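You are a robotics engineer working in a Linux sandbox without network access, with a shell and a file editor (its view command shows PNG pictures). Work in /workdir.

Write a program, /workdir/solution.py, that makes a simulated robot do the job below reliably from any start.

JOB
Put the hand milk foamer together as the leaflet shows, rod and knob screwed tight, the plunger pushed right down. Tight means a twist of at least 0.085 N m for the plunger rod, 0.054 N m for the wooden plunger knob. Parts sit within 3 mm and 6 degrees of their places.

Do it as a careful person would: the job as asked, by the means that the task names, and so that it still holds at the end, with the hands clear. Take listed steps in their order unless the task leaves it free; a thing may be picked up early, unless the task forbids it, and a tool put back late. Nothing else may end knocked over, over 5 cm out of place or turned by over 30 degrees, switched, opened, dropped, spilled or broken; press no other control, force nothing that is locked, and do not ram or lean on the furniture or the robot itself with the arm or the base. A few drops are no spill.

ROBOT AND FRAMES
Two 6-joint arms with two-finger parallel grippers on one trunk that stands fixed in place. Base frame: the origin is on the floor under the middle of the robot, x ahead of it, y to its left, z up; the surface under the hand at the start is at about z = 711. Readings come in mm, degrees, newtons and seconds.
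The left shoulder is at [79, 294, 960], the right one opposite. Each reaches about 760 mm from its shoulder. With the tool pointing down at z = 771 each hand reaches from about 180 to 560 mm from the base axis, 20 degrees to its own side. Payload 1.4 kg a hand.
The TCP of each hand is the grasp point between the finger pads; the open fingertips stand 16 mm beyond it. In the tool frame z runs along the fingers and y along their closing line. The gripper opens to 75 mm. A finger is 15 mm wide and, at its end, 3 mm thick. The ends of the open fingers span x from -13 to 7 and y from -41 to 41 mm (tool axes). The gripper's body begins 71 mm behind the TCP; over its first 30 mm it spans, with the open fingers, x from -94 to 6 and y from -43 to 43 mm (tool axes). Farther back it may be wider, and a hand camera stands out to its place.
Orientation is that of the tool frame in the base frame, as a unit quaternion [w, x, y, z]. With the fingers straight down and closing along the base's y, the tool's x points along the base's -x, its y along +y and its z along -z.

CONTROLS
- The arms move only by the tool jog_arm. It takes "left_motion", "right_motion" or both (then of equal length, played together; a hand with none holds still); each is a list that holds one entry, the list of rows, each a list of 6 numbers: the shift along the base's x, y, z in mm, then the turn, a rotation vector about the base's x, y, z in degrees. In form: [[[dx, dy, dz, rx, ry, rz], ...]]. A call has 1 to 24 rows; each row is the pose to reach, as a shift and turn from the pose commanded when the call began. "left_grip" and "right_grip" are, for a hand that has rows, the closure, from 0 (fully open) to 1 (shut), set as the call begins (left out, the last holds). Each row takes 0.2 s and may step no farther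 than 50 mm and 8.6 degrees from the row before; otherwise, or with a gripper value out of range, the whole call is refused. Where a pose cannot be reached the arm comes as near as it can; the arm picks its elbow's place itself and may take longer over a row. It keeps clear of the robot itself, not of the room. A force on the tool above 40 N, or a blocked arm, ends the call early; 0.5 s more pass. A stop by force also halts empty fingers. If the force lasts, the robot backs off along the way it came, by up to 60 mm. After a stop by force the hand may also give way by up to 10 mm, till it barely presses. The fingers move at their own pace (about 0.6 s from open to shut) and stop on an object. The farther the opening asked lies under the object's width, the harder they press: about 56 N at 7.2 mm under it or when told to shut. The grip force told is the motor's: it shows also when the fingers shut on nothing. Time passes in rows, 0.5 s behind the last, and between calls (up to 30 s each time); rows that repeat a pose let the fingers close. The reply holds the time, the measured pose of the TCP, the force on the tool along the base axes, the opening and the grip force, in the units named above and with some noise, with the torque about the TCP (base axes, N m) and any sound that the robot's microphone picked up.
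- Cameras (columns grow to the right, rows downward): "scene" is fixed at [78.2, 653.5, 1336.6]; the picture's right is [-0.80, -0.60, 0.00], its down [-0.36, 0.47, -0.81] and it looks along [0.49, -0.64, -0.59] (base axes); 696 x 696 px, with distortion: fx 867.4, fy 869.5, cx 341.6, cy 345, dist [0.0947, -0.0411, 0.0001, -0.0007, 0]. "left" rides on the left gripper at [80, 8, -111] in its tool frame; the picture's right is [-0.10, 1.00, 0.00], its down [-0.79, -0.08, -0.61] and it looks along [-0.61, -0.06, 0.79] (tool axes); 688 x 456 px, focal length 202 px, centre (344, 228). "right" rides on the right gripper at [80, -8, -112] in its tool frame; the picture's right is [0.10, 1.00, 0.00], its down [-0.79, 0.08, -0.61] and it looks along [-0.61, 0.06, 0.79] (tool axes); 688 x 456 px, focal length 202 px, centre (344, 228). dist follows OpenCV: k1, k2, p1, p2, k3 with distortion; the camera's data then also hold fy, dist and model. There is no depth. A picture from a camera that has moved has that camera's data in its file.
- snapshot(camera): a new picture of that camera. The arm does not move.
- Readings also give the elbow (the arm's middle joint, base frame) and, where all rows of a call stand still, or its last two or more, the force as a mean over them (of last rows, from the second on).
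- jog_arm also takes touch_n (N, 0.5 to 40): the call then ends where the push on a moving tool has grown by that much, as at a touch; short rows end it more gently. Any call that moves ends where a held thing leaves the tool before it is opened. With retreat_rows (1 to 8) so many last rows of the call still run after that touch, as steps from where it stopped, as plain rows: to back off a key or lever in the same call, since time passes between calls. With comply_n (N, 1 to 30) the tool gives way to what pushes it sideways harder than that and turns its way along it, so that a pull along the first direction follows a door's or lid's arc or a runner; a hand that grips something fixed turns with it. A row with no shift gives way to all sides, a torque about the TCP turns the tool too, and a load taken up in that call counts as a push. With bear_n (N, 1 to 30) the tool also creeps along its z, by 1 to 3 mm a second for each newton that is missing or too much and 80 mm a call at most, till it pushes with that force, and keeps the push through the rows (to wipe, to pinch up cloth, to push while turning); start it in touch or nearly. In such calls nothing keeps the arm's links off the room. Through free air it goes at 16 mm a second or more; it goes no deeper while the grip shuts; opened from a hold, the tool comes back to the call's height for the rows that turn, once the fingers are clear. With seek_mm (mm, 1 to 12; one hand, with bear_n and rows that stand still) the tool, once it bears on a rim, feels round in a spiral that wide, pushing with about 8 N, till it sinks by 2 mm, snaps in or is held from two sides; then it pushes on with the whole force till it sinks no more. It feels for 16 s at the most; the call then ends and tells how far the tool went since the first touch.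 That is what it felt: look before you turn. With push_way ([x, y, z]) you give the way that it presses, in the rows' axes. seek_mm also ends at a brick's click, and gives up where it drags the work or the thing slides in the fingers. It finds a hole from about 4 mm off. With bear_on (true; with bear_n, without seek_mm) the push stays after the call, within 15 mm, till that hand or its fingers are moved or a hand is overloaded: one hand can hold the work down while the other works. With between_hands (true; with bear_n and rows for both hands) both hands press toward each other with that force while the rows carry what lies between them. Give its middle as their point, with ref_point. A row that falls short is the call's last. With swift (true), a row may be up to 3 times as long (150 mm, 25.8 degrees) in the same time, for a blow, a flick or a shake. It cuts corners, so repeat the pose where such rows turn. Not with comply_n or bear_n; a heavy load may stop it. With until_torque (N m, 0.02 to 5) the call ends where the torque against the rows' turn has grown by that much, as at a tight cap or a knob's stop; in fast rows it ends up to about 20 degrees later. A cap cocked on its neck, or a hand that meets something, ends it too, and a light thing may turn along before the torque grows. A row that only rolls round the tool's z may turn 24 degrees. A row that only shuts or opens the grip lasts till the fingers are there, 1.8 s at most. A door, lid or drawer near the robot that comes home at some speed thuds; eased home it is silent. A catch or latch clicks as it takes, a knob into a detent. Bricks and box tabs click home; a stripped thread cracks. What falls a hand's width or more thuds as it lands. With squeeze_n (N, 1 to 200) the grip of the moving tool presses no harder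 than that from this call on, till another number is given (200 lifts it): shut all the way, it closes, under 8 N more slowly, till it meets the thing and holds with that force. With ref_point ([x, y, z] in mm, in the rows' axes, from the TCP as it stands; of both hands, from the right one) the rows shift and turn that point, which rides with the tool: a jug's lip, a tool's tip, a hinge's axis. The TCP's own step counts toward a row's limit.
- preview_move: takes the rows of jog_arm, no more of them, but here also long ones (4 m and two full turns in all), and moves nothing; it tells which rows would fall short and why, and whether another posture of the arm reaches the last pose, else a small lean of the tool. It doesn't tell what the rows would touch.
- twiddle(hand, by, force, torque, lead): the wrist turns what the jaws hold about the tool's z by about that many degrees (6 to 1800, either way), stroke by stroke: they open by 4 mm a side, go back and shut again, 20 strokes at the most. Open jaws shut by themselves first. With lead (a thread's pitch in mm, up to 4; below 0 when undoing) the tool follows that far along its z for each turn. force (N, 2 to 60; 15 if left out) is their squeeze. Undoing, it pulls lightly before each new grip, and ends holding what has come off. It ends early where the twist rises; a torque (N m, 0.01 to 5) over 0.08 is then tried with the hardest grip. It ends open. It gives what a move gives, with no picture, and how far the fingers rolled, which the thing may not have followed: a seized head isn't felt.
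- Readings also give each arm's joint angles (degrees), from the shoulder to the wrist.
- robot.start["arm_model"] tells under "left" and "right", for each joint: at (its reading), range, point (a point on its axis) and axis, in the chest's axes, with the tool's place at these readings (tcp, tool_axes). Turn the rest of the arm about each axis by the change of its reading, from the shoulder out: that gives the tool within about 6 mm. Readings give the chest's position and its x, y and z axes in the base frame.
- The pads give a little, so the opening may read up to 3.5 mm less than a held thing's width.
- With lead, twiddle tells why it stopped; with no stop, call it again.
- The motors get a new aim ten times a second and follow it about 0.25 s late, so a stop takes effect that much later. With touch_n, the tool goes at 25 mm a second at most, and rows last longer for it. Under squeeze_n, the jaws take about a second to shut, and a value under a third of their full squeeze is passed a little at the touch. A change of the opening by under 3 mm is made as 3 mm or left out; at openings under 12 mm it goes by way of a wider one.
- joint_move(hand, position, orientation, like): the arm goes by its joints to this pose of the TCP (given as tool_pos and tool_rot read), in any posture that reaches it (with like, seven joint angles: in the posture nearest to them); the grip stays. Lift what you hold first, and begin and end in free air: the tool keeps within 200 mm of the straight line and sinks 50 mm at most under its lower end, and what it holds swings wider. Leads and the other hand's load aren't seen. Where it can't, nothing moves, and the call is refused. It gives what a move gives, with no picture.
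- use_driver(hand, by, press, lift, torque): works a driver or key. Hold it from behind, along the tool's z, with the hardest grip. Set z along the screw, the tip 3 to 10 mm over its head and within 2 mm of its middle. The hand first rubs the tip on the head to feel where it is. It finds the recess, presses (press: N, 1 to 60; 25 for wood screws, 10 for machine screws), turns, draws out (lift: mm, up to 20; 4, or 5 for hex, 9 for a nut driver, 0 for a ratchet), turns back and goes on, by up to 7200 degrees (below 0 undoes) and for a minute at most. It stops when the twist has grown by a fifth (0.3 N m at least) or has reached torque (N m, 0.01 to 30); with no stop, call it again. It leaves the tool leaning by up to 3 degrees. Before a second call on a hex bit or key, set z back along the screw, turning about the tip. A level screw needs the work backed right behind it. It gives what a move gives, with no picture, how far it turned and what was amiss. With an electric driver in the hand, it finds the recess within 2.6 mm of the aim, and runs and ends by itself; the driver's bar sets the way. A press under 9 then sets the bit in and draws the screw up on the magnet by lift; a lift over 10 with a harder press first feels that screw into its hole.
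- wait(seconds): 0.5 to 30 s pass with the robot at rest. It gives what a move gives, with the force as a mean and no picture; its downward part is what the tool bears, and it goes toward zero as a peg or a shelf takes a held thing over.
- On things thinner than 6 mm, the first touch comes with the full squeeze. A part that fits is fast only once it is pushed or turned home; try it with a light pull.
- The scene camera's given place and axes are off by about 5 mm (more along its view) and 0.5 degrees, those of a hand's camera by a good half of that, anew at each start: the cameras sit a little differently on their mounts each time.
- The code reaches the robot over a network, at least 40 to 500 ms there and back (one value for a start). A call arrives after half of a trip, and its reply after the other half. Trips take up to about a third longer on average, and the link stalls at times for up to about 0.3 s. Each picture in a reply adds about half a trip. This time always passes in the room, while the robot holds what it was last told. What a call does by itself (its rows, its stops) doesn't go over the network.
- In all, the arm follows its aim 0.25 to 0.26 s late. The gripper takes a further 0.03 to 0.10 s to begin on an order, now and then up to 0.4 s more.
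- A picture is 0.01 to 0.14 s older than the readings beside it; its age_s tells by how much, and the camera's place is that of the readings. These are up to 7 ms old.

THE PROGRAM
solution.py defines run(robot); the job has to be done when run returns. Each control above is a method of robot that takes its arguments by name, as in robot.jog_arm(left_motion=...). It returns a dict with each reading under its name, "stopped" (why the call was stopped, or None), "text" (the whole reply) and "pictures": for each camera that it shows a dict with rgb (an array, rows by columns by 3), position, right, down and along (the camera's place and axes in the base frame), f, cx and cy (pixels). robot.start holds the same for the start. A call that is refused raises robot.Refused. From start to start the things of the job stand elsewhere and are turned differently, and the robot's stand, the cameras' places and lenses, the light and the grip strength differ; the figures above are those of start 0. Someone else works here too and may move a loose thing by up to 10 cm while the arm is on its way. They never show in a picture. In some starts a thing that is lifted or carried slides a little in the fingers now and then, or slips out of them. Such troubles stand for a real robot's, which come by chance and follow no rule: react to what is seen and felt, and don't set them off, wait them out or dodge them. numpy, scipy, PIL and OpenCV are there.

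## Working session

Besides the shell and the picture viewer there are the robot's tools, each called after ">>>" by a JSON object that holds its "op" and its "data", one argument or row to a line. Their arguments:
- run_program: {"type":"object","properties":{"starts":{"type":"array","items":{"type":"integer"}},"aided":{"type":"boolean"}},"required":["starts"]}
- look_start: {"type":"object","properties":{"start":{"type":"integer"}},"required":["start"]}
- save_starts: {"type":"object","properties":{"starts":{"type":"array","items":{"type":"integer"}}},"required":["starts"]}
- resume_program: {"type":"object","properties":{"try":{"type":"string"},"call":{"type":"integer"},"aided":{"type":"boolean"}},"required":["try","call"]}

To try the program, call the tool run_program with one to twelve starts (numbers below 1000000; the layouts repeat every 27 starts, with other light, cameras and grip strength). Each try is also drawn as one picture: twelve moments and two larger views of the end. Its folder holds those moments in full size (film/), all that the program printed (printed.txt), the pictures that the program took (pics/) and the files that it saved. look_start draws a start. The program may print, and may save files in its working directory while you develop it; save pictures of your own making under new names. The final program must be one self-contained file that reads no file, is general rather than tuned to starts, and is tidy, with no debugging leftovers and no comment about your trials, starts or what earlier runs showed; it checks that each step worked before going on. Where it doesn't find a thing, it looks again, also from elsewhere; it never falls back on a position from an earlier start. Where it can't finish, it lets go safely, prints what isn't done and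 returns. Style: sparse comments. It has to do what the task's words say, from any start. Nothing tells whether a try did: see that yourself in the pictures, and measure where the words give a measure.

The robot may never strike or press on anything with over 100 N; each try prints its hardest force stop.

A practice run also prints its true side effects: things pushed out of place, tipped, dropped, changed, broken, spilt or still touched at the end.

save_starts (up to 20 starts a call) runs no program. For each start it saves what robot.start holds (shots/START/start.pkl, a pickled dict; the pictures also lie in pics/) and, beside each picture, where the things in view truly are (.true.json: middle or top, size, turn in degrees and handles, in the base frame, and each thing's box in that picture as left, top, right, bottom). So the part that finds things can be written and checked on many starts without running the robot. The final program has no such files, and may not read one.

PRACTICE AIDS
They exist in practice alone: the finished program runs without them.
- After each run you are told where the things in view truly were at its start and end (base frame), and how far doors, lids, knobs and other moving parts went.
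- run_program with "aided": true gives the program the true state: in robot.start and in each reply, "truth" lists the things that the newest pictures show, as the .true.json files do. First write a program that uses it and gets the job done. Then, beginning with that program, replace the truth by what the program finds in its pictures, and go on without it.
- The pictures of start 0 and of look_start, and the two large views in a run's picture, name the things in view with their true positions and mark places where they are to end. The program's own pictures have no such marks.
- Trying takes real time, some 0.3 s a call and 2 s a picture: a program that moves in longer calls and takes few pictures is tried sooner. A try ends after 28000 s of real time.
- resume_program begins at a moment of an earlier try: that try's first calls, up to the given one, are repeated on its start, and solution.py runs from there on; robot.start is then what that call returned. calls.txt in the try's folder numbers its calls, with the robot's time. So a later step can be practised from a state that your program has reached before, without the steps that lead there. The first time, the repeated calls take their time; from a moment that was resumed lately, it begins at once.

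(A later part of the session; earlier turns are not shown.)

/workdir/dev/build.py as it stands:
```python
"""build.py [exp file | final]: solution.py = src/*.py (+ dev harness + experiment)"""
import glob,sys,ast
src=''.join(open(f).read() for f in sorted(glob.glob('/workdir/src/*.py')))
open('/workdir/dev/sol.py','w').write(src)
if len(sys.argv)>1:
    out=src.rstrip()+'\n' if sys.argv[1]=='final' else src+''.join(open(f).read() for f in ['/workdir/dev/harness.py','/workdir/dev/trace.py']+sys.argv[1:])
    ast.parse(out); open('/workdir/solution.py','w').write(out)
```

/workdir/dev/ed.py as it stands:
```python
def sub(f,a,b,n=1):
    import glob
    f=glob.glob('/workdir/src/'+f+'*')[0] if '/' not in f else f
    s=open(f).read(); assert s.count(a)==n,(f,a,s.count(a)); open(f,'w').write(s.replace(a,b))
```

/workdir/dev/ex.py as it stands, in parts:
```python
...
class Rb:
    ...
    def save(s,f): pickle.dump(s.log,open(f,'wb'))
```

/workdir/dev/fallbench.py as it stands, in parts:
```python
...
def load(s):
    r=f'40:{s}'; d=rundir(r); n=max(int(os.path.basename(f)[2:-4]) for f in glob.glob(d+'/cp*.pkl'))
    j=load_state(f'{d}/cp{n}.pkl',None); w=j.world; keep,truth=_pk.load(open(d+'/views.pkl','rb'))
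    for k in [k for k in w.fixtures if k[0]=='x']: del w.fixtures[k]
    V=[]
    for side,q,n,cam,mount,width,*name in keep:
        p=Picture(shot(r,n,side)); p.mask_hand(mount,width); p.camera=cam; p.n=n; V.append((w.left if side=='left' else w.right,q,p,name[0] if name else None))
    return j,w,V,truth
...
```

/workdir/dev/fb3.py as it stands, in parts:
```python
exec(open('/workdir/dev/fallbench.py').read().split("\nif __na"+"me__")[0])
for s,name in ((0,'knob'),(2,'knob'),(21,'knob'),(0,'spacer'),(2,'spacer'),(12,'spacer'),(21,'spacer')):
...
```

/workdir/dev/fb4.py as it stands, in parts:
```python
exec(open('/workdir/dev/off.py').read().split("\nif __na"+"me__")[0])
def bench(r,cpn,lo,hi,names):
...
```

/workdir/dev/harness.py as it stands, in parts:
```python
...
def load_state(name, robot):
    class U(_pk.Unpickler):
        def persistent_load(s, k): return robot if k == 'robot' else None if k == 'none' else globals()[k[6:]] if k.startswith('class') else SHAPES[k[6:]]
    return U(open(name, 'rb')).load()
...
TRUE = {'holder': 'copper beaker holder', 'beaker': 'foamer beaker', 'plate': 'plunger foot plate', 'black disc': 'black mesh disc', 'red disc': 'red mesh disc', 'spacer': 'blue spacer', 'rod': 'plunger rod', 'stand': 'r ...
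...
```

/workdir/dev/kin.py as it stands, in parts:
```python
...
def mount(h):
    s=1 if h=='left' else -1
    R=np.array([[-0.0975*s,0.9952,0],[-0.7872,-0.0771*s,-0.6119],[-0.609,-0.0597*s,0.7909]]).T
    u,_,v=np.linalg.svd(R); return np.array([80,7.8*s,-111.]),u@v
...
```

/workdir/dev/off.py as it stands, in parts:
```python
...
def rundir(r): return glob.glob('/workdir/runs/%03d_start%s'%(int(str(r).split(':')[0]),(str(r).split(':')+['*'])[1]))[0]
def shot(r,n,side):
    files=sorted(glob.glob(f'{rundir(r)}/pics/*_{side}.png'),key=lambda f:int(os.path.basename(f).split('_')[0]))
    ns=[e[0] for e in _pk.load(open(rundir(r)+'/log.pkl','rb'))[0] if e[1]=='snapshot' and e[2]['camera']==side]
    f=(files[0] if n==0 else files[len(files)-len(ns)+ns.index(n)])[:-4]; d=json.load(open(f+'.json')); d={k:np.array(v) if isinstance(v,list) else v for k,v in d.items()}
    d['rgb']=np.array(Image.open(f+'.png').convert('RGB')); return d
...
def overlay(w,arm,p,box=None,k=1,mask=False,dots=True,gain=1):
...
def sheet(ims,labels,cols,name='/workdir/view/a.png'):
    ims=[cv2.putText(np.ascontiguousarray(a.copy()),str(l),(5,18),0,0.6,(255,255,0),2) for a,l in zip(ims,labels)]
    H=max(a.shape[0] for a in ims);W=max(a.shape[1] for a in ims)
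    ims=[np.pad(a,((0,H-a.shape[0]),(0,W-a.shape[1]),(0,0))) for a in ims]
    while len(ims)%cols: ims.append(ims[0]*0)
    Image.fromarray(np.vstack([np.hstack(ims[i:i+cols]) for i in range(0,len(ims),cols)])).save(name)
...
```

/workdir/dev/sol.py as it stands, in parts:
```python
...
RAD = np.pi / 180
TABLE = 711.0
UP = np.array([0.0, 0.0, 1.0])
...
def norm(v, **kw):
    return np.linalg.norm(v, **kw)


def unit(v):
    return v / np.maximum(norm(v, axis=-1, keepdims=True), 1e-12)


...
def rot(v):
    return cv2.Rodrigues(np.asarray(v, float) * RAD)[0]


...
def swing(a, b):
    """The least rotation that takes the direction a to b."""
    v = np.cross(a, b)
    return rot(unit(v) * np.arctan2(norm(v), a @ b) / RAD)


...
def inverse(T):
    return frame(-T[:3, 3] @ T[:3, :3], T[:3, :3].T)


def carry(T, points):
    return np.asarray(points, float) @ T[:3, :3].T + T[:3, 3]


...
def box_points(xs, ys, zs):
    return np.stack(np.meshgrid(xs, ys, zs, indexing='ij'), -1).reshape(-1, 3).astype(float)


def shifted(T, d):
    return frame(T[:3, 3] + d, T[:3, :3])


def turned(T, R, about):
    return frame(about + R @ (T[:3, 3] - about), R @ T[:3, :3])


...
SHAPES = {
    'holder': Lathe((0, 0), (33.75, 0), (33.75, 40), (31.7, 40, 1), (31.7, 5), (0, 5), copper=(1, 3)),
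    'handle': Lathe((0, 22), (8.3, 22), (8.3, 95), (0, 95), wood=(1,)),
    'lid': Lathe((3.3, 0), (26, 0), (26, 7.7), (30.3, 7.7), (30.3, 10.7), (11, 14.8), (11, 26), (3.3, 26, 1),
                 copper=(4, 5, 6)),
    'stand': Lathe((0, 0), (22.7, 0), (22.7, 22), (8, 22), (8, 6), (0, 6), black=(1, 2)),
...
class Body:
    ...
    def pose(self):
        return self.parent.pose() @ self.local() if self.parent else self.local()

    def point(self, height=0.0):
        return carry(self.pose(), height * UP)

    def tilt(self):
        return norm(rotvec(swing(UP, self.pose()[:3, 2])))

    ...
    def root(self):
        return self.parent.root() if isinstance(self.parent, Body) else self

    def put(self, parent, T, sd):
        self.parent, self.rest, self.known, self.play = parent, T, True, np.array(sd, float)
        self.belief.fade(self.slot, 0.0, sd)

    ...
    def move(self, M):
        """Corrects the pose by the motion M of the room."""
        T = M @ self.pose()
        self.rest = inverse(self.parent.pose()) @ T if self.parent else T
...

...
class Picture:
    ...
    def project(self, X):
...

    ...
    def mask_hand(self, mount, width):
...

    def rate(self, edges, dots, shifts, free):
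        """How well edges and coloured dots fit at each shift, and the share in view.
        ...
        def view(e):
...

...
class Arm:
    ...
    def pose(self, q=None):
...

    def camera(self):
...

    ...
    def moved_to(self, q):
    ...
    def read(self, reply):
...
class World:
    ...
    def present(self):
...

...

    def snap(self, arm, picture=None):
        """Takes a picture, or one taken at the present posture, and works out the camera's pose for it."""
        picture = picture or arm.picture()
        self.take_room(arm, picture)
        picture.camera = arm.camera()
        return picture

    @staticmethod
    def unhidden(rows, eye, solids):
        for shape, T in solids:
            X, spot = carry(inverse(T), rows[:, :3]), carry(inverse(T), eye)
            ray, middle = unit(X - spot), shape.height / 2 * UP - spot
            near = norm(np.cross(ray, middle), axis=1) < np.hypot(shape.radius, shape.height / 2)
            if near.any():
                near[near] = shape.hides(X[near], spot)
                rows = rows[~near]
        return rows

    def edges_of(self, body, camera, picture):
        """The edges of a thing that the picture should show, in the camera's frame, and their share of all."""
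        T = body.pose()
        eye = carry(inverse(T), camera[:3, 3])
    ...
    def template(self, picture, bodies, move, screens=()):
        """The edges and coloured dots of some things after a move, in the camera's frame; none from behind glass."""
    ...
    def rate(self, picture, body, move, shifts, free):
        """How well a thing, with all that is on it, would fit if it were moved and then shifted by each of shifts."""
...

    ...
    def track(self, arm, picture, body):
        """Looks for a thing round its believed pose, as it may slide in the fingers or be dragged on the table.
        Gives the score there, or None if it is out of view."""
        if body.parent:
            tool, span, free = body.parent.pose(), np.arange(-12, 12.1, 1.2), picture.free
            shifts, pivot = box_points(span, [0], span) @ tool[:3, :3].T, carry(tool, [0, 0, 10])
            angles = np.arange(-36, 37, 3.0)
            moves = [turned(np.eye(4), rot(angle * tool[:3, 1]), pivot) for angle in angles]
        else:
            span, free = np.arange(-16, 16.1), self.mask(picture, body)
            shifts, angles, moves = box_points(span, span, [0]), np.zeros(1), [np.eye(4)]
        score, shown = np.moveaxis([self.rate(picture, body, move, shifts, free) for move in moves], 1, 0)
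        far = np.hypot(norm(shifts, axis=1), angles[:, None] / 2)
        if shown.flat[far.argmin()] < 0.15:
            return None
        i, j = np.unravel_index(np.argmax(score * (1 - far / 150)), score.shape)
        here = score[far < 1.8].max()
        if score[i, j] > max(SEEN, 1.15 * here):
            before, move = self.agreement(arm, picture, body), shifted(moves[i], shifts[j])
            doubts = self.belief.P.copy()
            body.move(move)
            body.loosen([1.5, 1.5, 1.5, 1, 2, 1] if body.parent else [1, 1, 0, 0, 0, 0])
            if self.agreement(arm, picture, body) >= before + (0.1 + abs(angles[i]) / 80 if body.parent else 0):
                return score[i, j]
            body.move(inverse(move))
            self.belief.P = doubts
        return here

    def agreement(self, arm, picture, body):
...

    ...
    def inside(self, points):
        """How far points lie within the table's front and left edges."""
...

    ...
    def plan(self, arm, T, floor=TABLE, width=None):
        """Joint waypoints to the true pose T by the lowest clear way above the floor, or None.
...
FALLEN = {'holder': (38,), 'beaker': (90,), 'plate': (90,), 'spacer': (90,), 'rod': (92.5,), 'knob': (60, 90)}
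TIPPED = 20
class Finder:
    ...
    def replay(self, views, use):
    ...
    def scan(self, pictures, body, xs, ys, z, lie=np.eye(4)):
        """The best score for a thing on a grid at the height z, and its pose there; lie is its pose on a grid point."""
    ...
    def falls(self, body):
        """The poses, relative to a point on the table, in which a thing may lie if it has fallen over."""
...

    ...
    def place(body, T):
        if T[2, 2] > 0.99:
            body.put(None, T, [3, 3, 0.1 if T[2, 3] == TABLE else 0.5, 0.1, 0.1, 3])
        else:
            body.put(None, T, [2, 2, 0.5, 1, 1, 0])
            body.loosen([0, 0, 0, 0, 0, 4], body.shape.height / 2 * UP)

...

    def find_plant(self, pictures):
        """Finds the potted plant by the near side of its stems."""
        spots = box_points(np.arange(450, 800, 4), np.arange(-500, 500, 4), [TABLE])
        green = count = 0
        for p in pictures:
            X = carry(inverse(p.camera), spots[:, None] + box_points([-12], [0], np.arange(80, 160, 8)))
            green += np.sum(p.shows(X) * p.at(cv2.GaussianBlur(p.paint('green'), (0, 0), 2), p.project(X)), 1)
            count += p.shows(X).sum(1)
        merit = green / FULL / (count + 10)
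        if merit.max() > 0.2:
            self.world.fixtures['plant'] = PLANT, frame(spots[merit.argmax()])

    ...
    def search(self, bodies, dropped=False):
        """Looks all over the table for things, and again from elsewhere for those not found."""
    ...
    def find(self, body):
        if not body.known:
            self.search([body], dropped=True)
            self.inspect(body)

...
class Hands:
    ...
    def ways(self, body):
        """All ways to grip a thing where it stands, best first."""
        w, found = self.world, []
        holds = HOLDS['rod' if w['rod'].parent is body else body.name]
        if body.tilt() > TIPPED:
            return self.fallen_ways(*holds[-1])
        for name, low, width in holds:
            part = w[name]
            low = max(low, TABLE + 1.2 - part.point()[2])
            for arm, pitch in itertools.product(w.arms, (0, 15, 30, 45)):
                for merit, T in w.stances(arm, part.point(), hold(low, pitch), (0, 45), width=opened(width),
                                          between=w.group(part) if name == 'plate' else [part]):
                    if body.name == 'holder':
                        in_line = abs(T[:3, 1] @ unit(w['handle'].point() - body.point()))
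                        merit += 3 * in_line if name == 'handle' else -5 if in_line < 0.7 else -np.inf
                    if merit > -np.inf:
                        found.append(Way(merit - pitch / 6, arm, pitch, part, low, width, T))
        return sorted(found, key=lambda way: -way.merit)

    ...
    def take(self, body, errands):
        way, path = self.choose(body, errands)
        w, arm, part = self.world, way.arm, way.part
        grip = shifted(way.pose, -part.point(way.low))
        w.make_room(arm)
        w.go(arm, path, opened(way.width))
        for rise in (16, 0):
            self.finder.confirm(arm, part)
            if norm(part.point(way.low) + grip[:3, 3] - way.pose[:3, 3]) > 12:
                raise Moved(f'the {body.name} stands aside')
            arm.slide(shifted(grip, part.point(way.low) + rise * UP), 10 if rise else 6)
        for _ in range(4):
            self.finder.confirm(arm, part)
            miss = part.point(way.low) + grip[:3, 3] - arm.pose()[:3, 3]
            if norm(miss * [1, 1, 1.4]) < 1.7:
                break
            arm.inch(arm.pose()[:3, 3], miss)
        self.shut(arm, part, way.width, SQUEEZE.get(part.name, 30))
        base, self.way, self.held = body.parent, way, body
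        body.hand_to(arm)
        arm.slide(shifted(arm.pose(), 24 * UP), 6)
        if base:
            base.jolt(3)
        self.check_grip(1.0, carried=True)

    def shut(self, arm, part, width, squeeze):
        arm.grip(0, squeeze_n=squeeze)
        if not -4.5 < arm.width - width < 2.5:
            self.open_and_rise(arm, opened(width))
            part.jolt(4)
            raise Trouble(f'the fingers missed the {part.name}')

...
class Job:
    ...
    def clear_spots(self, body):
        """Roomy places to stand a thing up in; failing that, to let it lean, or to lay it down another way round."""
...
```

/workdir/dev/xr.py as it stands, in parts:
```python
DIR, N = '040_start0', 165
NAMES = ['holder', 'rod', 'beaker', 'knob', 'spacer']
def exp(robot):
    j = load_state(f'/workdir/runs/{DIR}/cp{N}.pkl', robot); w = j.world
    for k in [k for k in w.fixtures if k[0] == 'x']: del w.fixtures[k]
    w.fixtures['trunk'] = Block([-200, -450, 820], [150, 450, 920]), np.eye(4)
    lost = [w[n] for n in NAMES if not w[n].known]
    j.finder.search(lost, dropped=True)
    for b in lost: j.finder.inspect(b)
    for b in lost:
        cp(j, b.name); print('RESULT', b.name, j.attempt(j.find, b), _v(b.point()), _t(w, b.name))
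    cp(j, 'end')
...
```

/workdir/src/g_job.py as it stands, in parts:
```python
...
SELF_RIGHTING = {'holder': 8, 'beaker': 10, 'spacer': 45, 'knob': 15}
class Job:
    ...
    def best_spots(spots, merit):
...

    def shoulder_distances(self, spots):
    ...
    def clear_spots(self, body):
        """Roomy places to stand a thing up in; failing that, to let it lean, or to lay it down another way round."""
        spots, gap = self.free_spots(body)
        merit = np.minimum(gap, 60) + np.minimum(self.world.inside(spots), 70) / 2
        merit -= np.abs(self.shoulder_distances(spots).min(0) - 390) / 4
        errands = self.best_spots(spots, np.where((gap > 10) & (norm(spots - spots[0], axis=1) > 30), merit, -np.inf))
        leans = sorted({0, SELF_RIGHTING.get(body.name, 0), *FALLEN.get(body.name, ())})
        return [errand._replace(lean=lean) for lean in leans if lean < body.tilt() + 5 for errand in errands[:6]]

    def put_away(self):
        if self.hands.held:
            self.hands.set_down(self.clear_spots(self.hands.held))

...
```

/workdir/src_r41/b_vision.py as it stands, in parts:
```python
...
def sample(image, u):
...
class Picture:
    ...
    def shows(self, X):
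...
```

View /workdir/view/a.png

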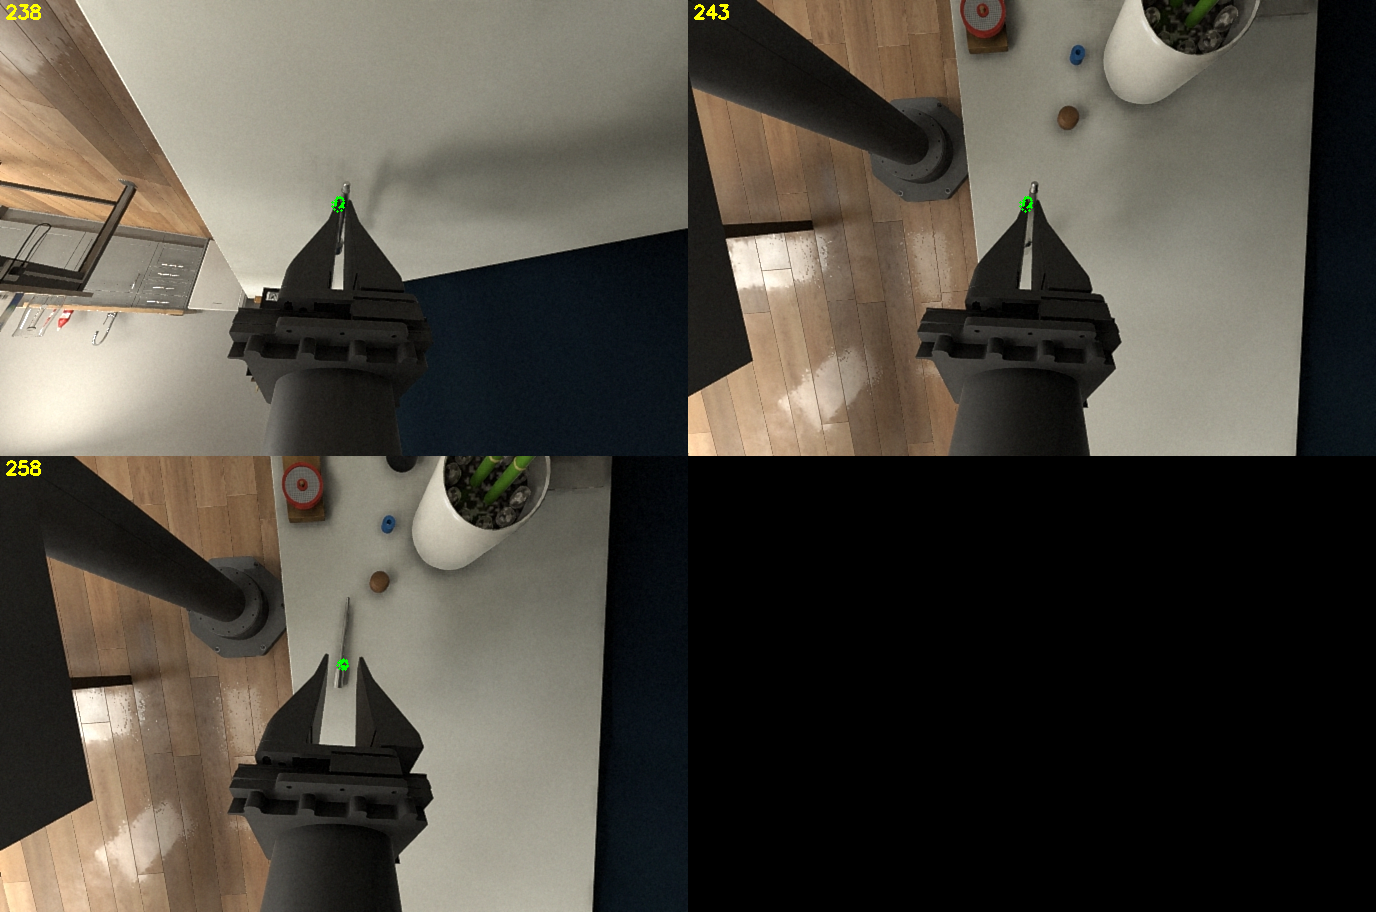

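```bash
cd /workdir; cat > /tmp/e9.py <<'EOF'
exec(open('dev/ed.py').read())
s=open('src/g_job.py').read(); a=s.index("        merit = np.minimum(gap, 60) + np.minimum(self.world.inside"); b=s.index("    def put_away")
s=s[:a]+'''        merit = np.minimum(gap, 60) + np.minimum(self.world.inside(spots), 70) / 2
        merit[(gap < 10) | (norm(spots - spots[0], axis=1) < 30)] = -np.inf
        errands = [errand for far in self.shoulder_distances(spots)
                   for errand in self.best_spots(spots, merit - np.abs(far - 390) / 4)[:4]]
        leans = sorted({0, SELF_RIGHTING.get(body.name, 0), *FALLEN.get(body.name, ())})
        return [errand._replace(lean=lean) for lean in leans if lean < body.tilt() + 5 for errand in errands]

'''+s[b:]
open('src/g_job.py','w').write(s)
EOF
python3 /tmp/e9.py; cat > /tmp/d3.py <<'EOF'
exec(open('/workdir/dev/off.py').read().split("\nif __na"+"me__")[0])
log,L=_pk.load(open('runs/044_start0/log.pkl','rb'))
print([(l['n'],l['seen'].get('rod'),l['score']) for l in L if 227<l['n']<259])
for n in (238,243):
    j=load_state('runs/044_start0/cp227.pkl',None); w=j.world; arm=w.right; b=w['rod']
    l0=[l for l in L if l['n']<238 and l['side']=='right'][-1]; l=[l for l in L if l['n']==n][0]
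    arm.moved_to(l['q']); arm.width=l['width']; b.put(arm,arm.mount@inverse(l0['cam'])@l0['poses']['rod'],[1.5,1.5,1.5,1.5,2,1])
    p=Picture(shot('44',n,'right')); p.mask_hand(arm.mount,arm.width); w.snap(arm,p)
    tool=arm.pose(); span=np.arange(-12,12.1,1.2); shifts=box_points(span,[0],span)@tool[:3,:3].T; pivot=carry(tool,[0,0,10])
    for a in range(-36,37,6):
        M=turned(np.eye(4),rot(a*tool[:3,1]),pivot); sc,sh=w.rate(p,b,M,shifts,p.free); e=w.template(p,[b],M)[0]
        print(n,a,'off-axis %.0f'%(np.arccos((M@b.pose())[:3,2]@unit(p.camera[:3,3]-pivot))/RAD),len(e),'%.2f'%sc.max(),shifts[sc.argmax()]@tool[:3,:3],'centre %.2f shown %.2f'%(sc[len(sc)//2],sh[len(sc)//2]))
    print('agree',w.agreement(arm,p,b))
    im=overlay(w,arm,p,(290,160,400,300),6,mask=True); Image.fromarray(im).save(f'/tmp/o{n}.png')
sheet([np.array(Image.open(f'/tmp/o{n}.png')) for n in (238,243)],[238,243],2)
EOF
python3 /tmp/d3.py
```

```text
[(231, np.float64(0.7959183673469388), {'rod': np.float64(0.3377637130801688)}), (233, np.float64(0.8980891719745223), {'rod': np.float64(0.34735772357723577)}), (235, np.float64(0.8333333333333334), {'rod': np.float64(0.3593495934959349)}), (238, np.float64(0.7090909090909091), {'rod': np.float64(0.3031189083820663)}), (241, None, {'rod': None}), (242, None, {'rod': None}), (243, None, {'rod': None}), (245, None, {}), (246, None, {'rod': None}), (247, None, {'rod': None}), (249, None, {}), (250, None, {'rod': None}), (251, None, {'rod': None}), (252, None, {}), (253, None, {'rod': None}), (254, None, {'rod': None}), (258, np.float64(0.44642857142857145), {'rod': np.float64(0.29025641025641025)})]
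238 -36 off-axis 66 94 0.14 [-8.4  0.   9.6] centre 0.06 shown 0.15
238 -30 off-axis 60 91 0.15 [-9.6  0.  12. ] centre 0.05 shown 0.15
238 -24 off-axis 54 87 0.15 [-8.4  0.  10.8] centre 0.05 shown 0.16
238 -18 off-axis 48 87 0.15 [-8.4  0.  10.8] centre 0.06 shown 0.16
238 -12 off-axis 42 85 0.15 [-7.2  0.  10.8] centre 0.07 shown 0.16
238 -6 off-axis 36 84 0.16 [10.8 -0.  12. ] centre 0.08 shown 0.17
238 0 off-axis 30 82 0.14 [-4.8  0.  12. ] centre 0.07 shown 0.16
238 6 off-axis 24 82 0.15 [-3.6  0.  12. ] centre 0.08 shown 0.15
238 12 off-axis 18 82 0.17 [-2.4  0.  12. ] centre 0.07 shown 0.15
238 18 off-axis 12 83 0.21 [-0. -0. 12.] centre 0.04 shown 0.12
238 24 off-axis 7 84 0.23 [ 2.4 -0.   8.4] centre 0.05 shown 0.10
238 30 off-axis 3 84 0.16 [-2.4  0.  12. ] centre 0.00 shown 0.04
238 36 off-axis 7 83 0.17 [ 3.6 -0.   8.4] centre 0.02 shown 0.30
agree 0
243 -36 off-axis 66 94 0.16 [-9.6  0.  12. ] centre 0.05 shown 0.15
243 -30 off-axis 60 91 0.16 [-9.6  0.  12. ] centre 0.05 shown 0.15
243 -24 off-axis 54 87 0.18 [-7.2  0.   8.4] centre 0.05 shown 0.16
243 -18 off-axis 48 87 0.17 [-8.4  0.  12. ] centre 0.06 shown 0.16
243 -12 off-axis 42 85 0.16 [-7.2  0.  10.8] centre 0.07 shown 0.16
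243 -6 off-axis 36 84 0.17 [-6.  0. 12.] centre 0.09 shown 0.17
243 0 off-axis 30 82 0.17 [-4.8  0.  10.8] centre 0.10 shown 0.16
243 6 off-axis 24 82 0.20 [-3.6  0.  12. ] centre 0.06 shown 0.15
243 12 off-axis 18 82 0.19 [-1.2  0.  12. ] centre 0.05 shown 0.15
243 18 off-axis 12 83 0.24 [ 8.4  0.  10.8] centre 0.04 shown 0.12
243 24 off-axis 7 84 0.28 [ 4.8  0.  12. ] centre 0.04 shown 0.10
243 30 off-axis 3 84 0.14 [ 6. -0. 12.] centre 0.00 shown 0.04
243 36 off-axis 7 83 0.15 [ 9.6 -0.   7.2] centre 0.01 shown 0.30
agree 0
```

View /workdir/view/a.png

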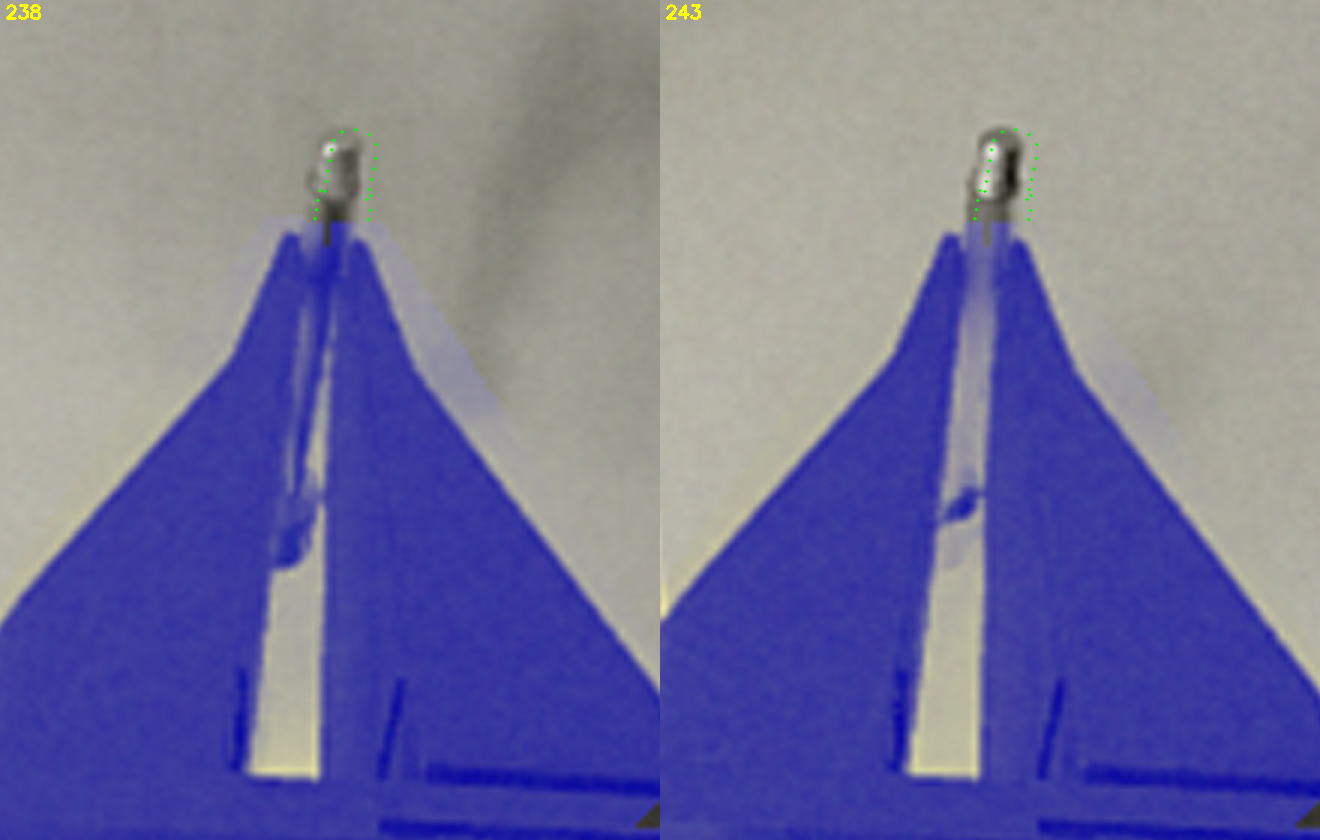

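```bash
cd /workdir; cat > /tmp/e10.py <<'EOF'
exec(open('dev/ed.py').read())
sub('d_',"        if shown.flat[far.argmin()] < 0.15:","        if shown.flat[far.argmin()] < (0.25 if body.name == 'rod' else 0.15):")
sub('f_','''        base, self.way, self.held = body.parent, way, body
''','''        if body.tilt() > TIPPED:
            self.square_up(arm, part, way.low + 7)
        base, self.way, self.held = body.parent, way, body
''')
sub('f_','''    def shut(self, arm''','''    @staticmethod
    def square_up(arm, part, height):
        """Takes in that the shutting fingers have turned a lying part square to them."""
        axis, across = part.pose()[:3, 2], arm.pose()[:3, 1]
        part.root().move(turned(np.eye(4), swing(axis, axis - across * (axis @ across)), part.point(height)))

    def shut(self, arm''')
sub('/workdir/dev/xr.py',"'040_start0', 165","'040_start21', 167")
EOF
python3 /tmp/e10.py; python3 dev/build.py dev/xr.py; awk 'length>120{print FILENAME": "FNR}' src/*.py
```

```text
(no output)
```

>>> {"op": "resume_program", "data": {
  "try": "040_start21",
  "call": 167,
  "aided": true
}}

```text
start 21: the program ran to its end; ended at 840 s after 126 calls; force stops 0; side effects: none; picture: runs/045_start21/film.png
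truly, at the start (base frame, mm): copper beaker holder middle [501.0, -67.0, 758.0], turned -31.0 degrees; foamer beaker middle [507.0, 131.0, 768.0], turned -123.0 degrees; plunger foot plate middle [389.0, 17.0, 729.0], turned 157.0 degrees; black mesh disc middle [398.0, -131.0, 735.0], turned -90.0 degrees; blue spacer middle [347.0, -65.0, 716.0], turned -53.0 degrees; red mesh disc middle [398.0, -223.0, 735.0], turned -90.0 degrees; copper foamer lid middle [405.0, 157.0, 724.0], turned 126.0 degrees; plunger rod middle [515.0, -162.0, 783.0], turned -90.0 degrees; wooden plunger knob middle [368.0, -331.0, 723.0], turned -166.0 degrees; disc rest middle [398.0, -177.0, 726.0], turned -90.0 degrees; pebble middle [524.0, -292.0, 798.0], turned 42.0 degrees; pebble middle [538.0, -250.0, 797.0], turned -4.0 degrees; bamboo plant middle [580.0, -287.0, 1018.0], turned -80.0 degrees; pebble middle [538.0, -310.0, 797.0], turned -70.0 degrees; pebble middle [560.0, -243.0, 798.0], turned -12.0 degrees; pebble middle [560.0, -318.0, 797.0], turned -75.0 degrees
truly, at the end (base frame, mm): 
== cp 293 end t=839.5
real 500 sim 839.5 calls 293
```

```bash
cd /workdir; cat runs/045_start21/trace.txt | cut -c1-200
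```

```text
[183] LOCATE holder True 6 (494,-69,732) t38 s48 m- @(494,-92,685)t38
[183] LOCATE rod True 6 (477,-411,719) t92 s48 m- @(427,-387,706)t92
[183] LOCATE beaker True 6 (434,43,741) t90 s42 m- @(479,82,710)t90
[183] LOCATE knob True 6 (547,-398,718) t60 s53 m- @(537,-402,706)t90
[183] INSPECT holder (494,-68,732) (-0.08,-0.60,0.79) @(494,-92,685)t38
[183] INSPECT rod (476,-414,720) (-0.82,0.57,-0.04) @(427,-387,706)t92
[183] INSPECT beaker (437,42,740) (0.73,0.68,0.00) @(479,82,710)t90
[194] INSPECT knob (539,-389,724) (-0.17,-0.98,0.00) @(537,-402,706)t90
== cp 194 holder t=578.8
[204] took holder han r23 w 16.9 tilt37 m64 s38 @(489,-94,703)t38
[207] brought (510,-40,727) tilt1 m71 s42 @(513,-40,724)t4
[221] down holder (516,-39,711) (512,-41,711) @(512,-41,711)
[221] INSPECT holder (512,-41,711) (-0.00,-0.00,1.00) @(512,-41,711)
RESULT holder None (512,-41,711) @(512,-41,711)
== cp 221 rod t=645.9
Setback: no hand can get at the rod
Setback: no hand can get at the rod
Setback: no hand can get at the rod
Setback: no hand can get at the rod
RESULT rod no hand can get at the rod (477,-414,719) @(427,-387,706)t92
== cp 221 beaker t=645.9
[233] took beaker bea l75 w 59.8 tilt90 m87 s48 @(477,83,725)t90
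[236] brought (496,88,723) tilt2 m81 s49 @(499,88,721)t178
[251] down beaker (504,85,711) (500,87,711) @(501,87,711)t179
[251] INSPECT beaker (500,87,711) (-0.00,-0.00,1.00) @(501,87,711)t179
RESULT beaker None (500,87,711) @(501,87,711)t179
== cp 251 knob t=713.6
[266] took knob kno r60 w 26.0 tilt88 m100 s54 @(537,-402,706)t90
[269] brought (409,78,734) tilt15 m86 s49 @(537,-402,706)t90
[276] down knob (411,81,713) (410,80,711) @(537,-402,706)t90
[293] INSPECT knob (410,80,711) (0.00,0.00,1.00) @(537,-402,706)t90
RESULT knob None (410,80,711) @(537,-402,706)t90
== cp 293 end t=839.5
```

```bash
cd /workdir; cat > /tmp/d4.py <<'EOF'
exec(open('/workdir/dev/off.py').read().split("\nif __na"+"me__")[0])
ims=[];lab=[]
for r,ns,name,h in (('45',(169,171,173,179,226,228,251),'beaker',80),('44',(167,169,171,264,266),'beaker',80),('45',(280,285,293),'knob',30)):
    log,L=_pk.load(open(rundir(r)+'/log.pkl','rb'))
    for n in ns:
        l=min(L,key=lambda l:(abs(l['n']-n),name not in l['poses']))
        p=Picture(shot(r,l['n'],l['side'])); X=carry(inverse(l['cam'])@l['poses'][name],SHAPES[name].height/2*UP); u=p.project(X); k=h*p.f/norm(X)*1.2
        ims.append(overlay(type('W',(),dict(present=lambda s:[]))(),type('A',(),dict(camera=lambda s:0))(),p,(u[0]-k,u[1]-k,u[0]+k,u[1]+k),170/k,dots=False)); lab.append(f"{r} {l['n']}")
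sheet(ims,lab,4)
EOF
python3 /tmp/d4.py
```

```text
(no output)
```

View /workdir/view/a.png

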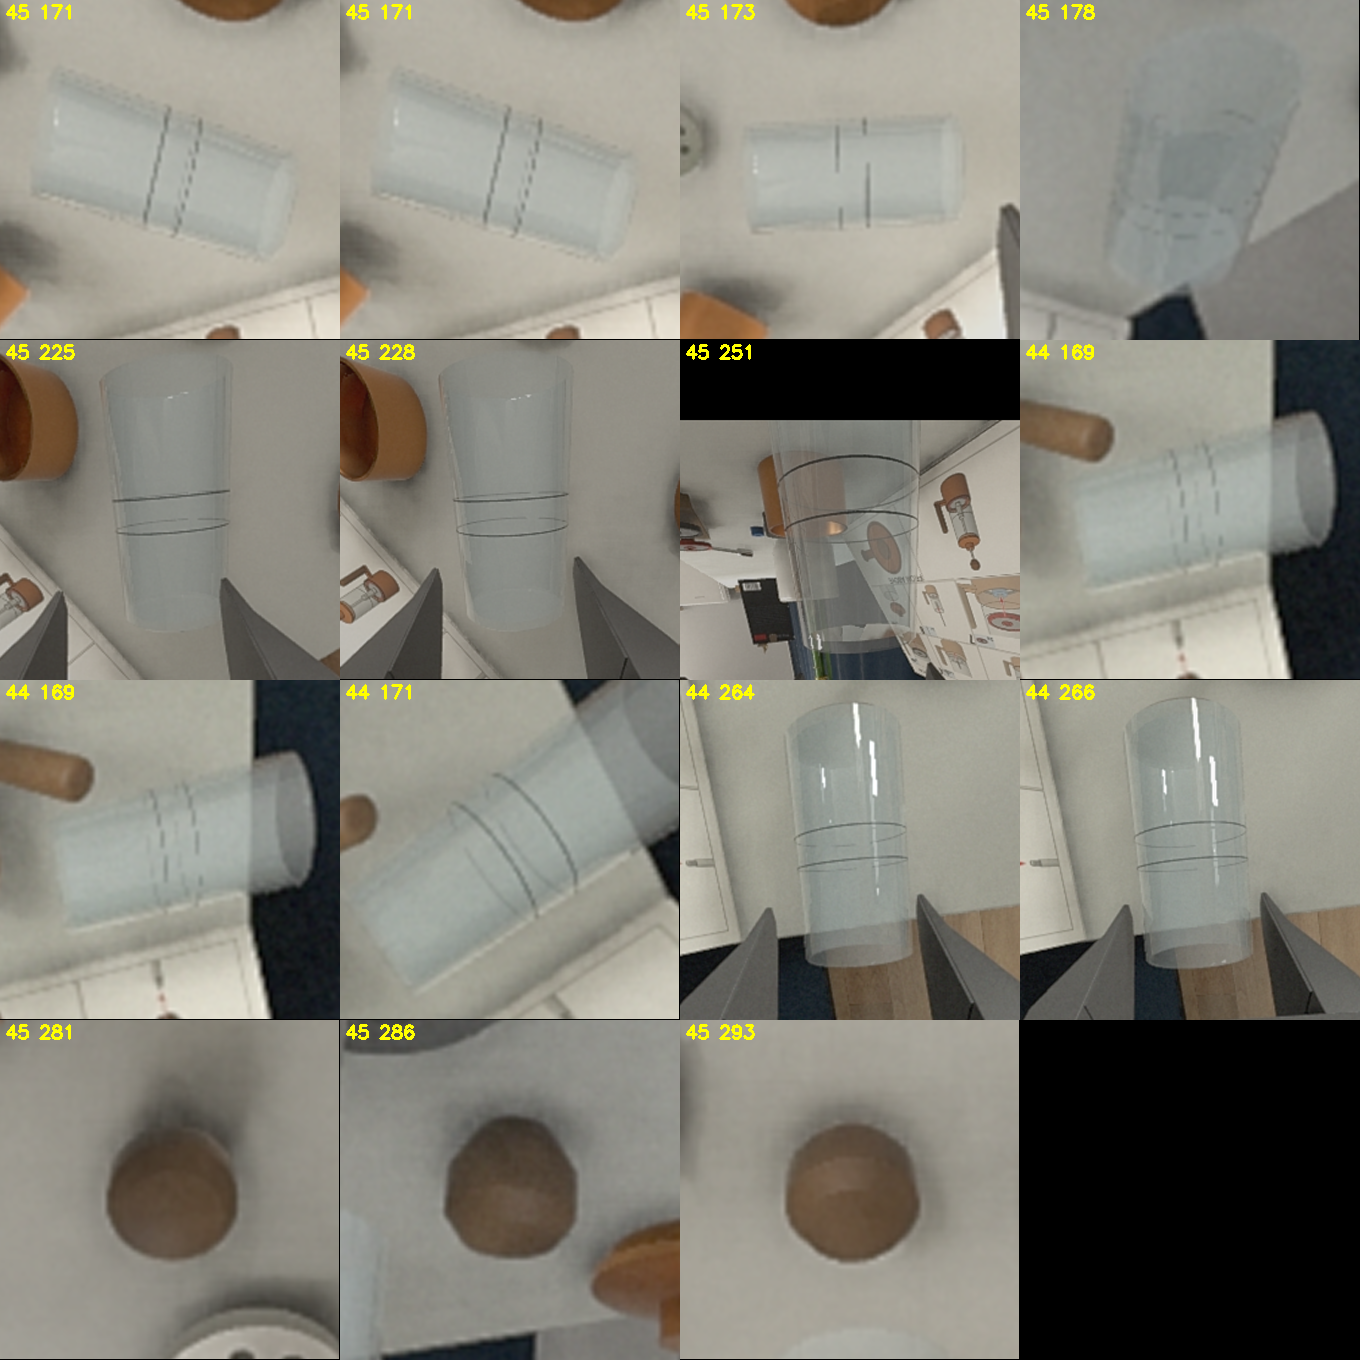

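```bash
cd /workdir; grep -a "release beaker" runs/040_start*/trace.txt; grep -n "def paint" -B2 -A 22 src/b_vision.py; cat > /tmp/d5.py <<'EOF'
exec(open('/workdir/dev/fallbench.py').read().split("\nif __na"+"me__")[0])
for s in (0,2,12,21):
    j,w,V,truth=load(s); b=w['beaker']; c=np.array(truth[TRUE['beaker']]['centre']); P=[p for a,q,p,nm in V if nm is None]; b.known=True; b.parent=None
    sc,T=max((j.finder.scan(P,b,c[0]+np.arange(-12,12,3),c[1]+np.arange(-12,12,3),TABLE,lie) for lie in j.finder.falls(b)),key=lambda x:x[0])
    j.finder.place(b,T); j.finder.replay([(a,q,p) for a,q,p,nm in V if nm is None],w.look); print(s,'top',b.pose()[:3,2])
    tot=0
    for p in P:
        X=carry(inverse(p.camera)@b.pose(),box_points((-14,0,14),(-14,0,14),(0,115))).reshape(9,2,3)
        if not p.shows(X).all(): continue
        rgb=sample(p.soft,p.project(X))+4; t=np.median(np.log(rgb[...,2]/rgb[...,0]),0); cos=np.abs(unit(X[4])@(inverse(p.camera)@b.pose())[:3,2])
        print('   ',p.n,'%.0f'%norm(X[4,0]),t*100,cos,(rgb.mean(2)).mean(0))
EOF
python3 /tmp/d5.py
```

```text
runs/040_start0/trace.txt:release beaker [547.35 228.94 734.11] top [0.03 0.76 0.65]
runs/040_start12/trace.txt:release beaker [544.07 281.43 739.29] top [-0.25 -0.72  0.65]
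runs/040_start2/trace.txt:release beaker [545.24 144.74 732.58] top [0.03 0.76 0.65]
runs/040_start21/trace.txt:release beaker [539.31 126.16 732.98] top [-0.54 -0.53  0.65]
81-        return self.maps[clear, blur]
82-
83:    def paint(self, name):
84-        """How well each pixel has that colour, up to FULL."""
85-        if name not in self.maps:
86-            rgb = cv2.GaussianBlur(self.rgb.astype(np.float32), (0, 0), 0.6) + 3
87-            pixels = rgb[::3, ::3].reshape(-1, 3)
88-            pale = pixels[np.argsort(pixels.min(1))[int(0.8 * len(pixels)):int(0.95 * len(pixels))]]
89-            red, green, blue = cv2.split(np.log(rgb / np.median(pale, 0)))
90-            colour = np.array([red - green, blue - green, green])
91-            for key, limits in PAINTS.items():
92-                low, high = np.float32(limits)[..., None, None]
93-                inside = np.minimum(colour - low, high - colour) / np.float32([0.06, 0.06, 0.4])[:, None, None]
94-                self.maps[key] = np.uint8(FULL * np.clip(0.5 + inside.min(0), 0, 1))
95-        return self.maps[name]
96-
97-    def project(self, X):
98-        return X[..., :2] / np.maximum(X[..., 2:], 1.0) * self.f + self.centre
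99-
100-    def at(self, image, u, *index):
101-        col, row = (np.clip(u[..., i] + 0.5, 0, self.size[i] - 1).astype(int) for i in (0, 1))
102-        return image[(*index, row, col)]
103-
104-    def shows(self, X):
105-        return (X[..., 2] > 20) & (self.at(self.free, self.project(X)) > 0)
0 top [ 0.07  1.   -0.01]
    132 394 [-5.47 -1.2 ] [0.01 0.27] [162.71 128.08]
    134 397 [-5.35 -0.25] [0.04 0.31] [155.32 122.  ]
    136 405 [-4.98 -0.91] [0.02 0.29] [167.33 130.99]
    139 647 [-3.91 -5.37] [0.83 0.87] [118.85 115.3 ]
2 top [ 0.08  1.   -0.  ]
    118 393 [-6.01 -4.41] [0.22 0.08] [165.52 126.6 ]
    120 390 [-6.51 -4.33] [0.16 0.13] [165.92 126.32]
    122 403 [-5.83 -4.39] [0.2  0.08] [177.44 135.9 ]
    125 574 [-2.19 -5.03] [0.78 0.84] [142.98 117.93]
12 top [ 0.35  0.94 -0.  ]
    109 367 [-1.01  0.53] [0.09 0.22] [178.99 173.85]
    111 370 [-1.46  1.23] [0.05 0.25] [168.54 161.81]
    113 376 [-1.16  1.23] [0.05 0.24] [187.28 179.04]
    116 557 [-0.24  2.21] [0.85 0.9 ] [143.37 137.5 ]
21 top [0.73 0.68 0.01]
    134 397 [-5.18 -4.9 ] [0.11 0.17] [175.61 179.97]
    136 396 [-5.22 -4.76] [0.13 0.16] [178.9  184.58]
    138 399 [-5.53 -3.69] [0.05 0.23] [173.08 176.3 ]
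    141 447 [0.32 2.95] [0.72 0.81] [146.31 148.57]
```

```bash
cd /workdir; cat > /tmp/e11.py <<'EOF'
exec(open('dev/ed.py').read())
sub('e_','''            self.search([body], dropped=True)
''','''            pictures = self.search([body], dropped=True)
            if body.name == 'beaker' and body.tilt() > TIPPED:
                self.find_mouth(pictures, body)
''')
sub('e_','''    def find_plant(self''','''    @staticmethod
    def find_mouth(pictures, beaker):
        """Turns a lying beaker end for end if need be: at its mouth only one wall tints the view."""
        ends, votes = box_points((-14, 0, 14), (-14, 0, 14), (0, beaker.shape.height)).reshape(9, 2, 3), 0
        for p in pictures:
            T = inverse(p.camera) @ beaker.pose()
            X = carry(T, ends)
            red, _, blue = np.moveaxis(sample(p.soft, p.project(X)) + 4, 2, 0)
            foot, top = np.median(np.log(blue / red), 0)
            votes += p.shows(X).all() * np.abs(unit(X[4]) @ T[:3, 2]).min() ** 2 * np.clip(foot - top, -0.03, 0.03)
        if votes < 0:
            beaker.move(turned(np.eye(4), rot(180 * UP), beaker.point(beaker.shape.height / 2)))

    def find_plant(self''')
EOF
python3 /tmp/e11.py; cat > /tmp/d2.py <<'EOF'
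exec(open('/workdir/dev/off.py').read().split("\nif __na"+"me__")[0])
j=load_state('runs/045_start21/cp221.pkl',None); w=j.world; H=j.hands; b=w['rod']
print(b.point(107),b.tilt(),[(x.name,x.point()) for x in w.present()])
for way in H.ways(b): print(way.arm.side,way.pitch,way.merit,bool(w.plan(way.arm,shifted(way.pose,45*UP),width=28)))
for e in j.clear_spots(b): print(e)
EOF
python3 /tmp/d2.py
```

```text
[ 389.45 -353.73  709.81] 95.17017503243483 [('holder', array([512.45, -40.5 , 711.01])), ('handle', array([ 511.39, -100.56,  708.41])), ('lid', array([404.77, 156.87, 710.96])), ('stand', array([ 512.13, -162.98,  710.95])), ('rod', array([ 477.08, -414.37,  719.45])), ('red disc', array([ 397.56, -223.45,  732.68])), ('black disc', array([ 397.61, -131.41,  732.71])), ('spacer', array([ 486.15, -234.17,  711.01])), ('knob', array([ 538.79, -390.7 ,  724.38])), ('plate', array([388.53,  16.33, 711.15])), ('beaker', array([436.38,  42.57, 740.58]))]
Errand(goal=array([382.07,  88.7 , 711.  ]), rises=(0, 22), ignore=[], lean=0)
Errand(goal=array([422.07, -49.3 , 711.  ]), rises=(0, 22), ignore=[], lean=0)
Errand(goal=array([422.07, 106.7 , 711.  ]), rises=(0, 22), ignore=[], lean=0)
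Errand(goal=array([454.07, 130.7 , 711.  ]), rises=(0, 22), ignore=[], lean=0)
Errand(goal=array([ 446.07, -355.3 ,  711.  ]), rises=(0, 22), ignore=[], lean=0)
Errand(goal=array([ 438.07, -397.3 ,  711.  ]), rises=(0, 22), ignore=[], lean=0)
Errand(goal=array([ 454.07, -319.3 ,  711.  ]), rises=(0, 22), ignore=[], lean=0)
Errand(goal=array([ 414.07, -427.3 ,  711.  ]), rises=(0, 22), ignore=[], lean=0)
Errand(goal=array([382.07,  88.7 , 711.  ]), rises=(0, 22), ignore=[], lean=92.5)
Errand(goal=array([422.07, -49.3 , 711.  ]), rises=(0, 22), ignore=[], lean=92.5)
Errand(goal=array([422.07, 106.7 , 711.  ]), rises=(0, 22), ignore=[], lean=92.5)
Errand(goal=array([454.07, 130.7 , 711.  ]), rises=(0, 22), ignore=[], lean=92.5)
Errand(goal=array([ 446.07, -355.3 ,  711.  ]), rises=(0, 22), ignore=[], lean=92.5)
Errand(goal=array([ 438.07, -397.3 ,  711.  ]), rises=(0, 22), ignore=[], lean=92.5)
Errand(goal=array([ 454.07, -319.3 ,  711.  ]), rises=(0, 22), ignore=[], lean=92.5)
Errand(goal=array([ 414.07, -427.3 ,  711.  ]), rises=(0, 22), ignore=[], lean=92.5)
```

```bash
cd /workdir; cat > /tmp/e12.py <<'EOF'
exec(open('dev/ed.py').read())
sub('e_',"body.put(None, T, [2, 2, 0.5, 1, 1, 0])","body.put(None, T, [3, 3, 0.3, 0.25, 0.25, 0])")
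sub('/workdir/dev/xr.py',"'040_start21', 167","'040_start2', 154")
sub('/workdir/dev/xr.py',"['holder', 'rod', 'beaker', 'knob', 'spacer']","['spacer', 'rod', 'beaker', 'knob', 'holder']")
sub('/workdir/dev/xr.py',"    j.finder.search(lost, dropped=True)\n","    j.finder.find_mouth(j.finder.search(lost, dropped=True), w['beaker'])\n")
EOF
python3 /tmp/e12.py; python3 dev/build.py dev/xr.py; awk 'length>120{print FILENAME": "FNR}' src/*.py; cp -r src src_r46
```

```text
(no output)
```

>>> {"op": "resume_program", "data": {
  "try": "040_start2",
  "call": 154,
  "aided": true
}}

```text
start 2: the program ran to its end; ended at 920 s after 230 calls; force stops 0; side effects: none; picture: runs/046_start2/film.png
truly, at the start (base frame, mm): copper beaker holder middle [538.0, 85.0, 758.0], turned 172.0 degrees; foamer beaker middle [560.0, 194.0, 768.0], turned -95.0 degrees; plunger foot plate middle [433.0, 84.0, 729.0], turned -92.0 degrees; black mesh disc middle [475.0, -85.0, 735.0], turned -91.0 degrees; blue spacer middle [409.0, -133.0, 716.0], turned -97.0 degrees; red mesh disc middle [473.0, -177.0, 735.0], turned -91.0 degrees; copper foamer lid middle [443.0, 183.0, 724.0], turned -123.0 degrees; plunger rod middle [600.0, -99.0, 783.0], turned -113.0 degrees; wooden plunger knob middle [491.0, -269.0, 723.0], turned -62.0 degrees; disc rest middle [474.0, -131.0, 726.0], turned -91.0 degrees; pebble middle [574.0, -219.0, 798.0], turned -61.0 degrees; pebble middle [588.0, -200.0, 797.0], turned -4.0 degrees; pebble middle [574.0, -242.0, 798.0], turned 42.0 degrees; bamboo plant middle [630.0, -237.0, 1018.0], turned -80.0 degrees; pebble middle [610.0, -193.0, 798.0], turned -12.0 degrees; pebble middle [588.0, -260.0, 797.0], turned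 -70.0 degrees
truly, at the end (base frame, mm): copper beaker holder middle [511.0, 103.0, 758.0], turned 115.0 degrees; foamer beaker middle [573.0, 193.0, 769.0], turned -77.0 degrees; plunger foot plate middle [438.0, 88.0, 729.0], turned -92.0 degrees; black mesh disc middle [475.0, -85.0, 735.0], turned -92.0 degrees; blue spacer middle [528.0, -147.0, 720.0], turned 168.0 degrees; red mesh disc middle [471.0, -176.0, 735.0], turned -91.0 degrees; copper foamer lid middle [443.0, 183.0, 724.0], turned -123.0 degrees; plunger rod middle [551.0, -11.0, 777.0], turned -73.0 degrees; wooden plunger knob middle [438.0, 6.0, 723.0], turned 53.0 degrees; disc rest middle [473.0, -131.0, 726.0], turned -92.0 degrees; rod stand middle [597.0, -100.0, 722.0], turned -113.0 degrees; pebble middle [600.0, -199.0, 797.0], turned -6.0 degrees; pebble middle [585.0, -217.0, 798.0], turned -63.0 degrees; pebble middle [622.0, -192.0, 798.0], turned -14.0 degrees; pebble middle [584.0, -240.0, 798.0], turned 40.0 degrees; pebble middle [644.0, -200.0, 798.0], turned -75.0 degrees
== cp 384 end t=920.0
real 729 sim 920.0 calls 384
```

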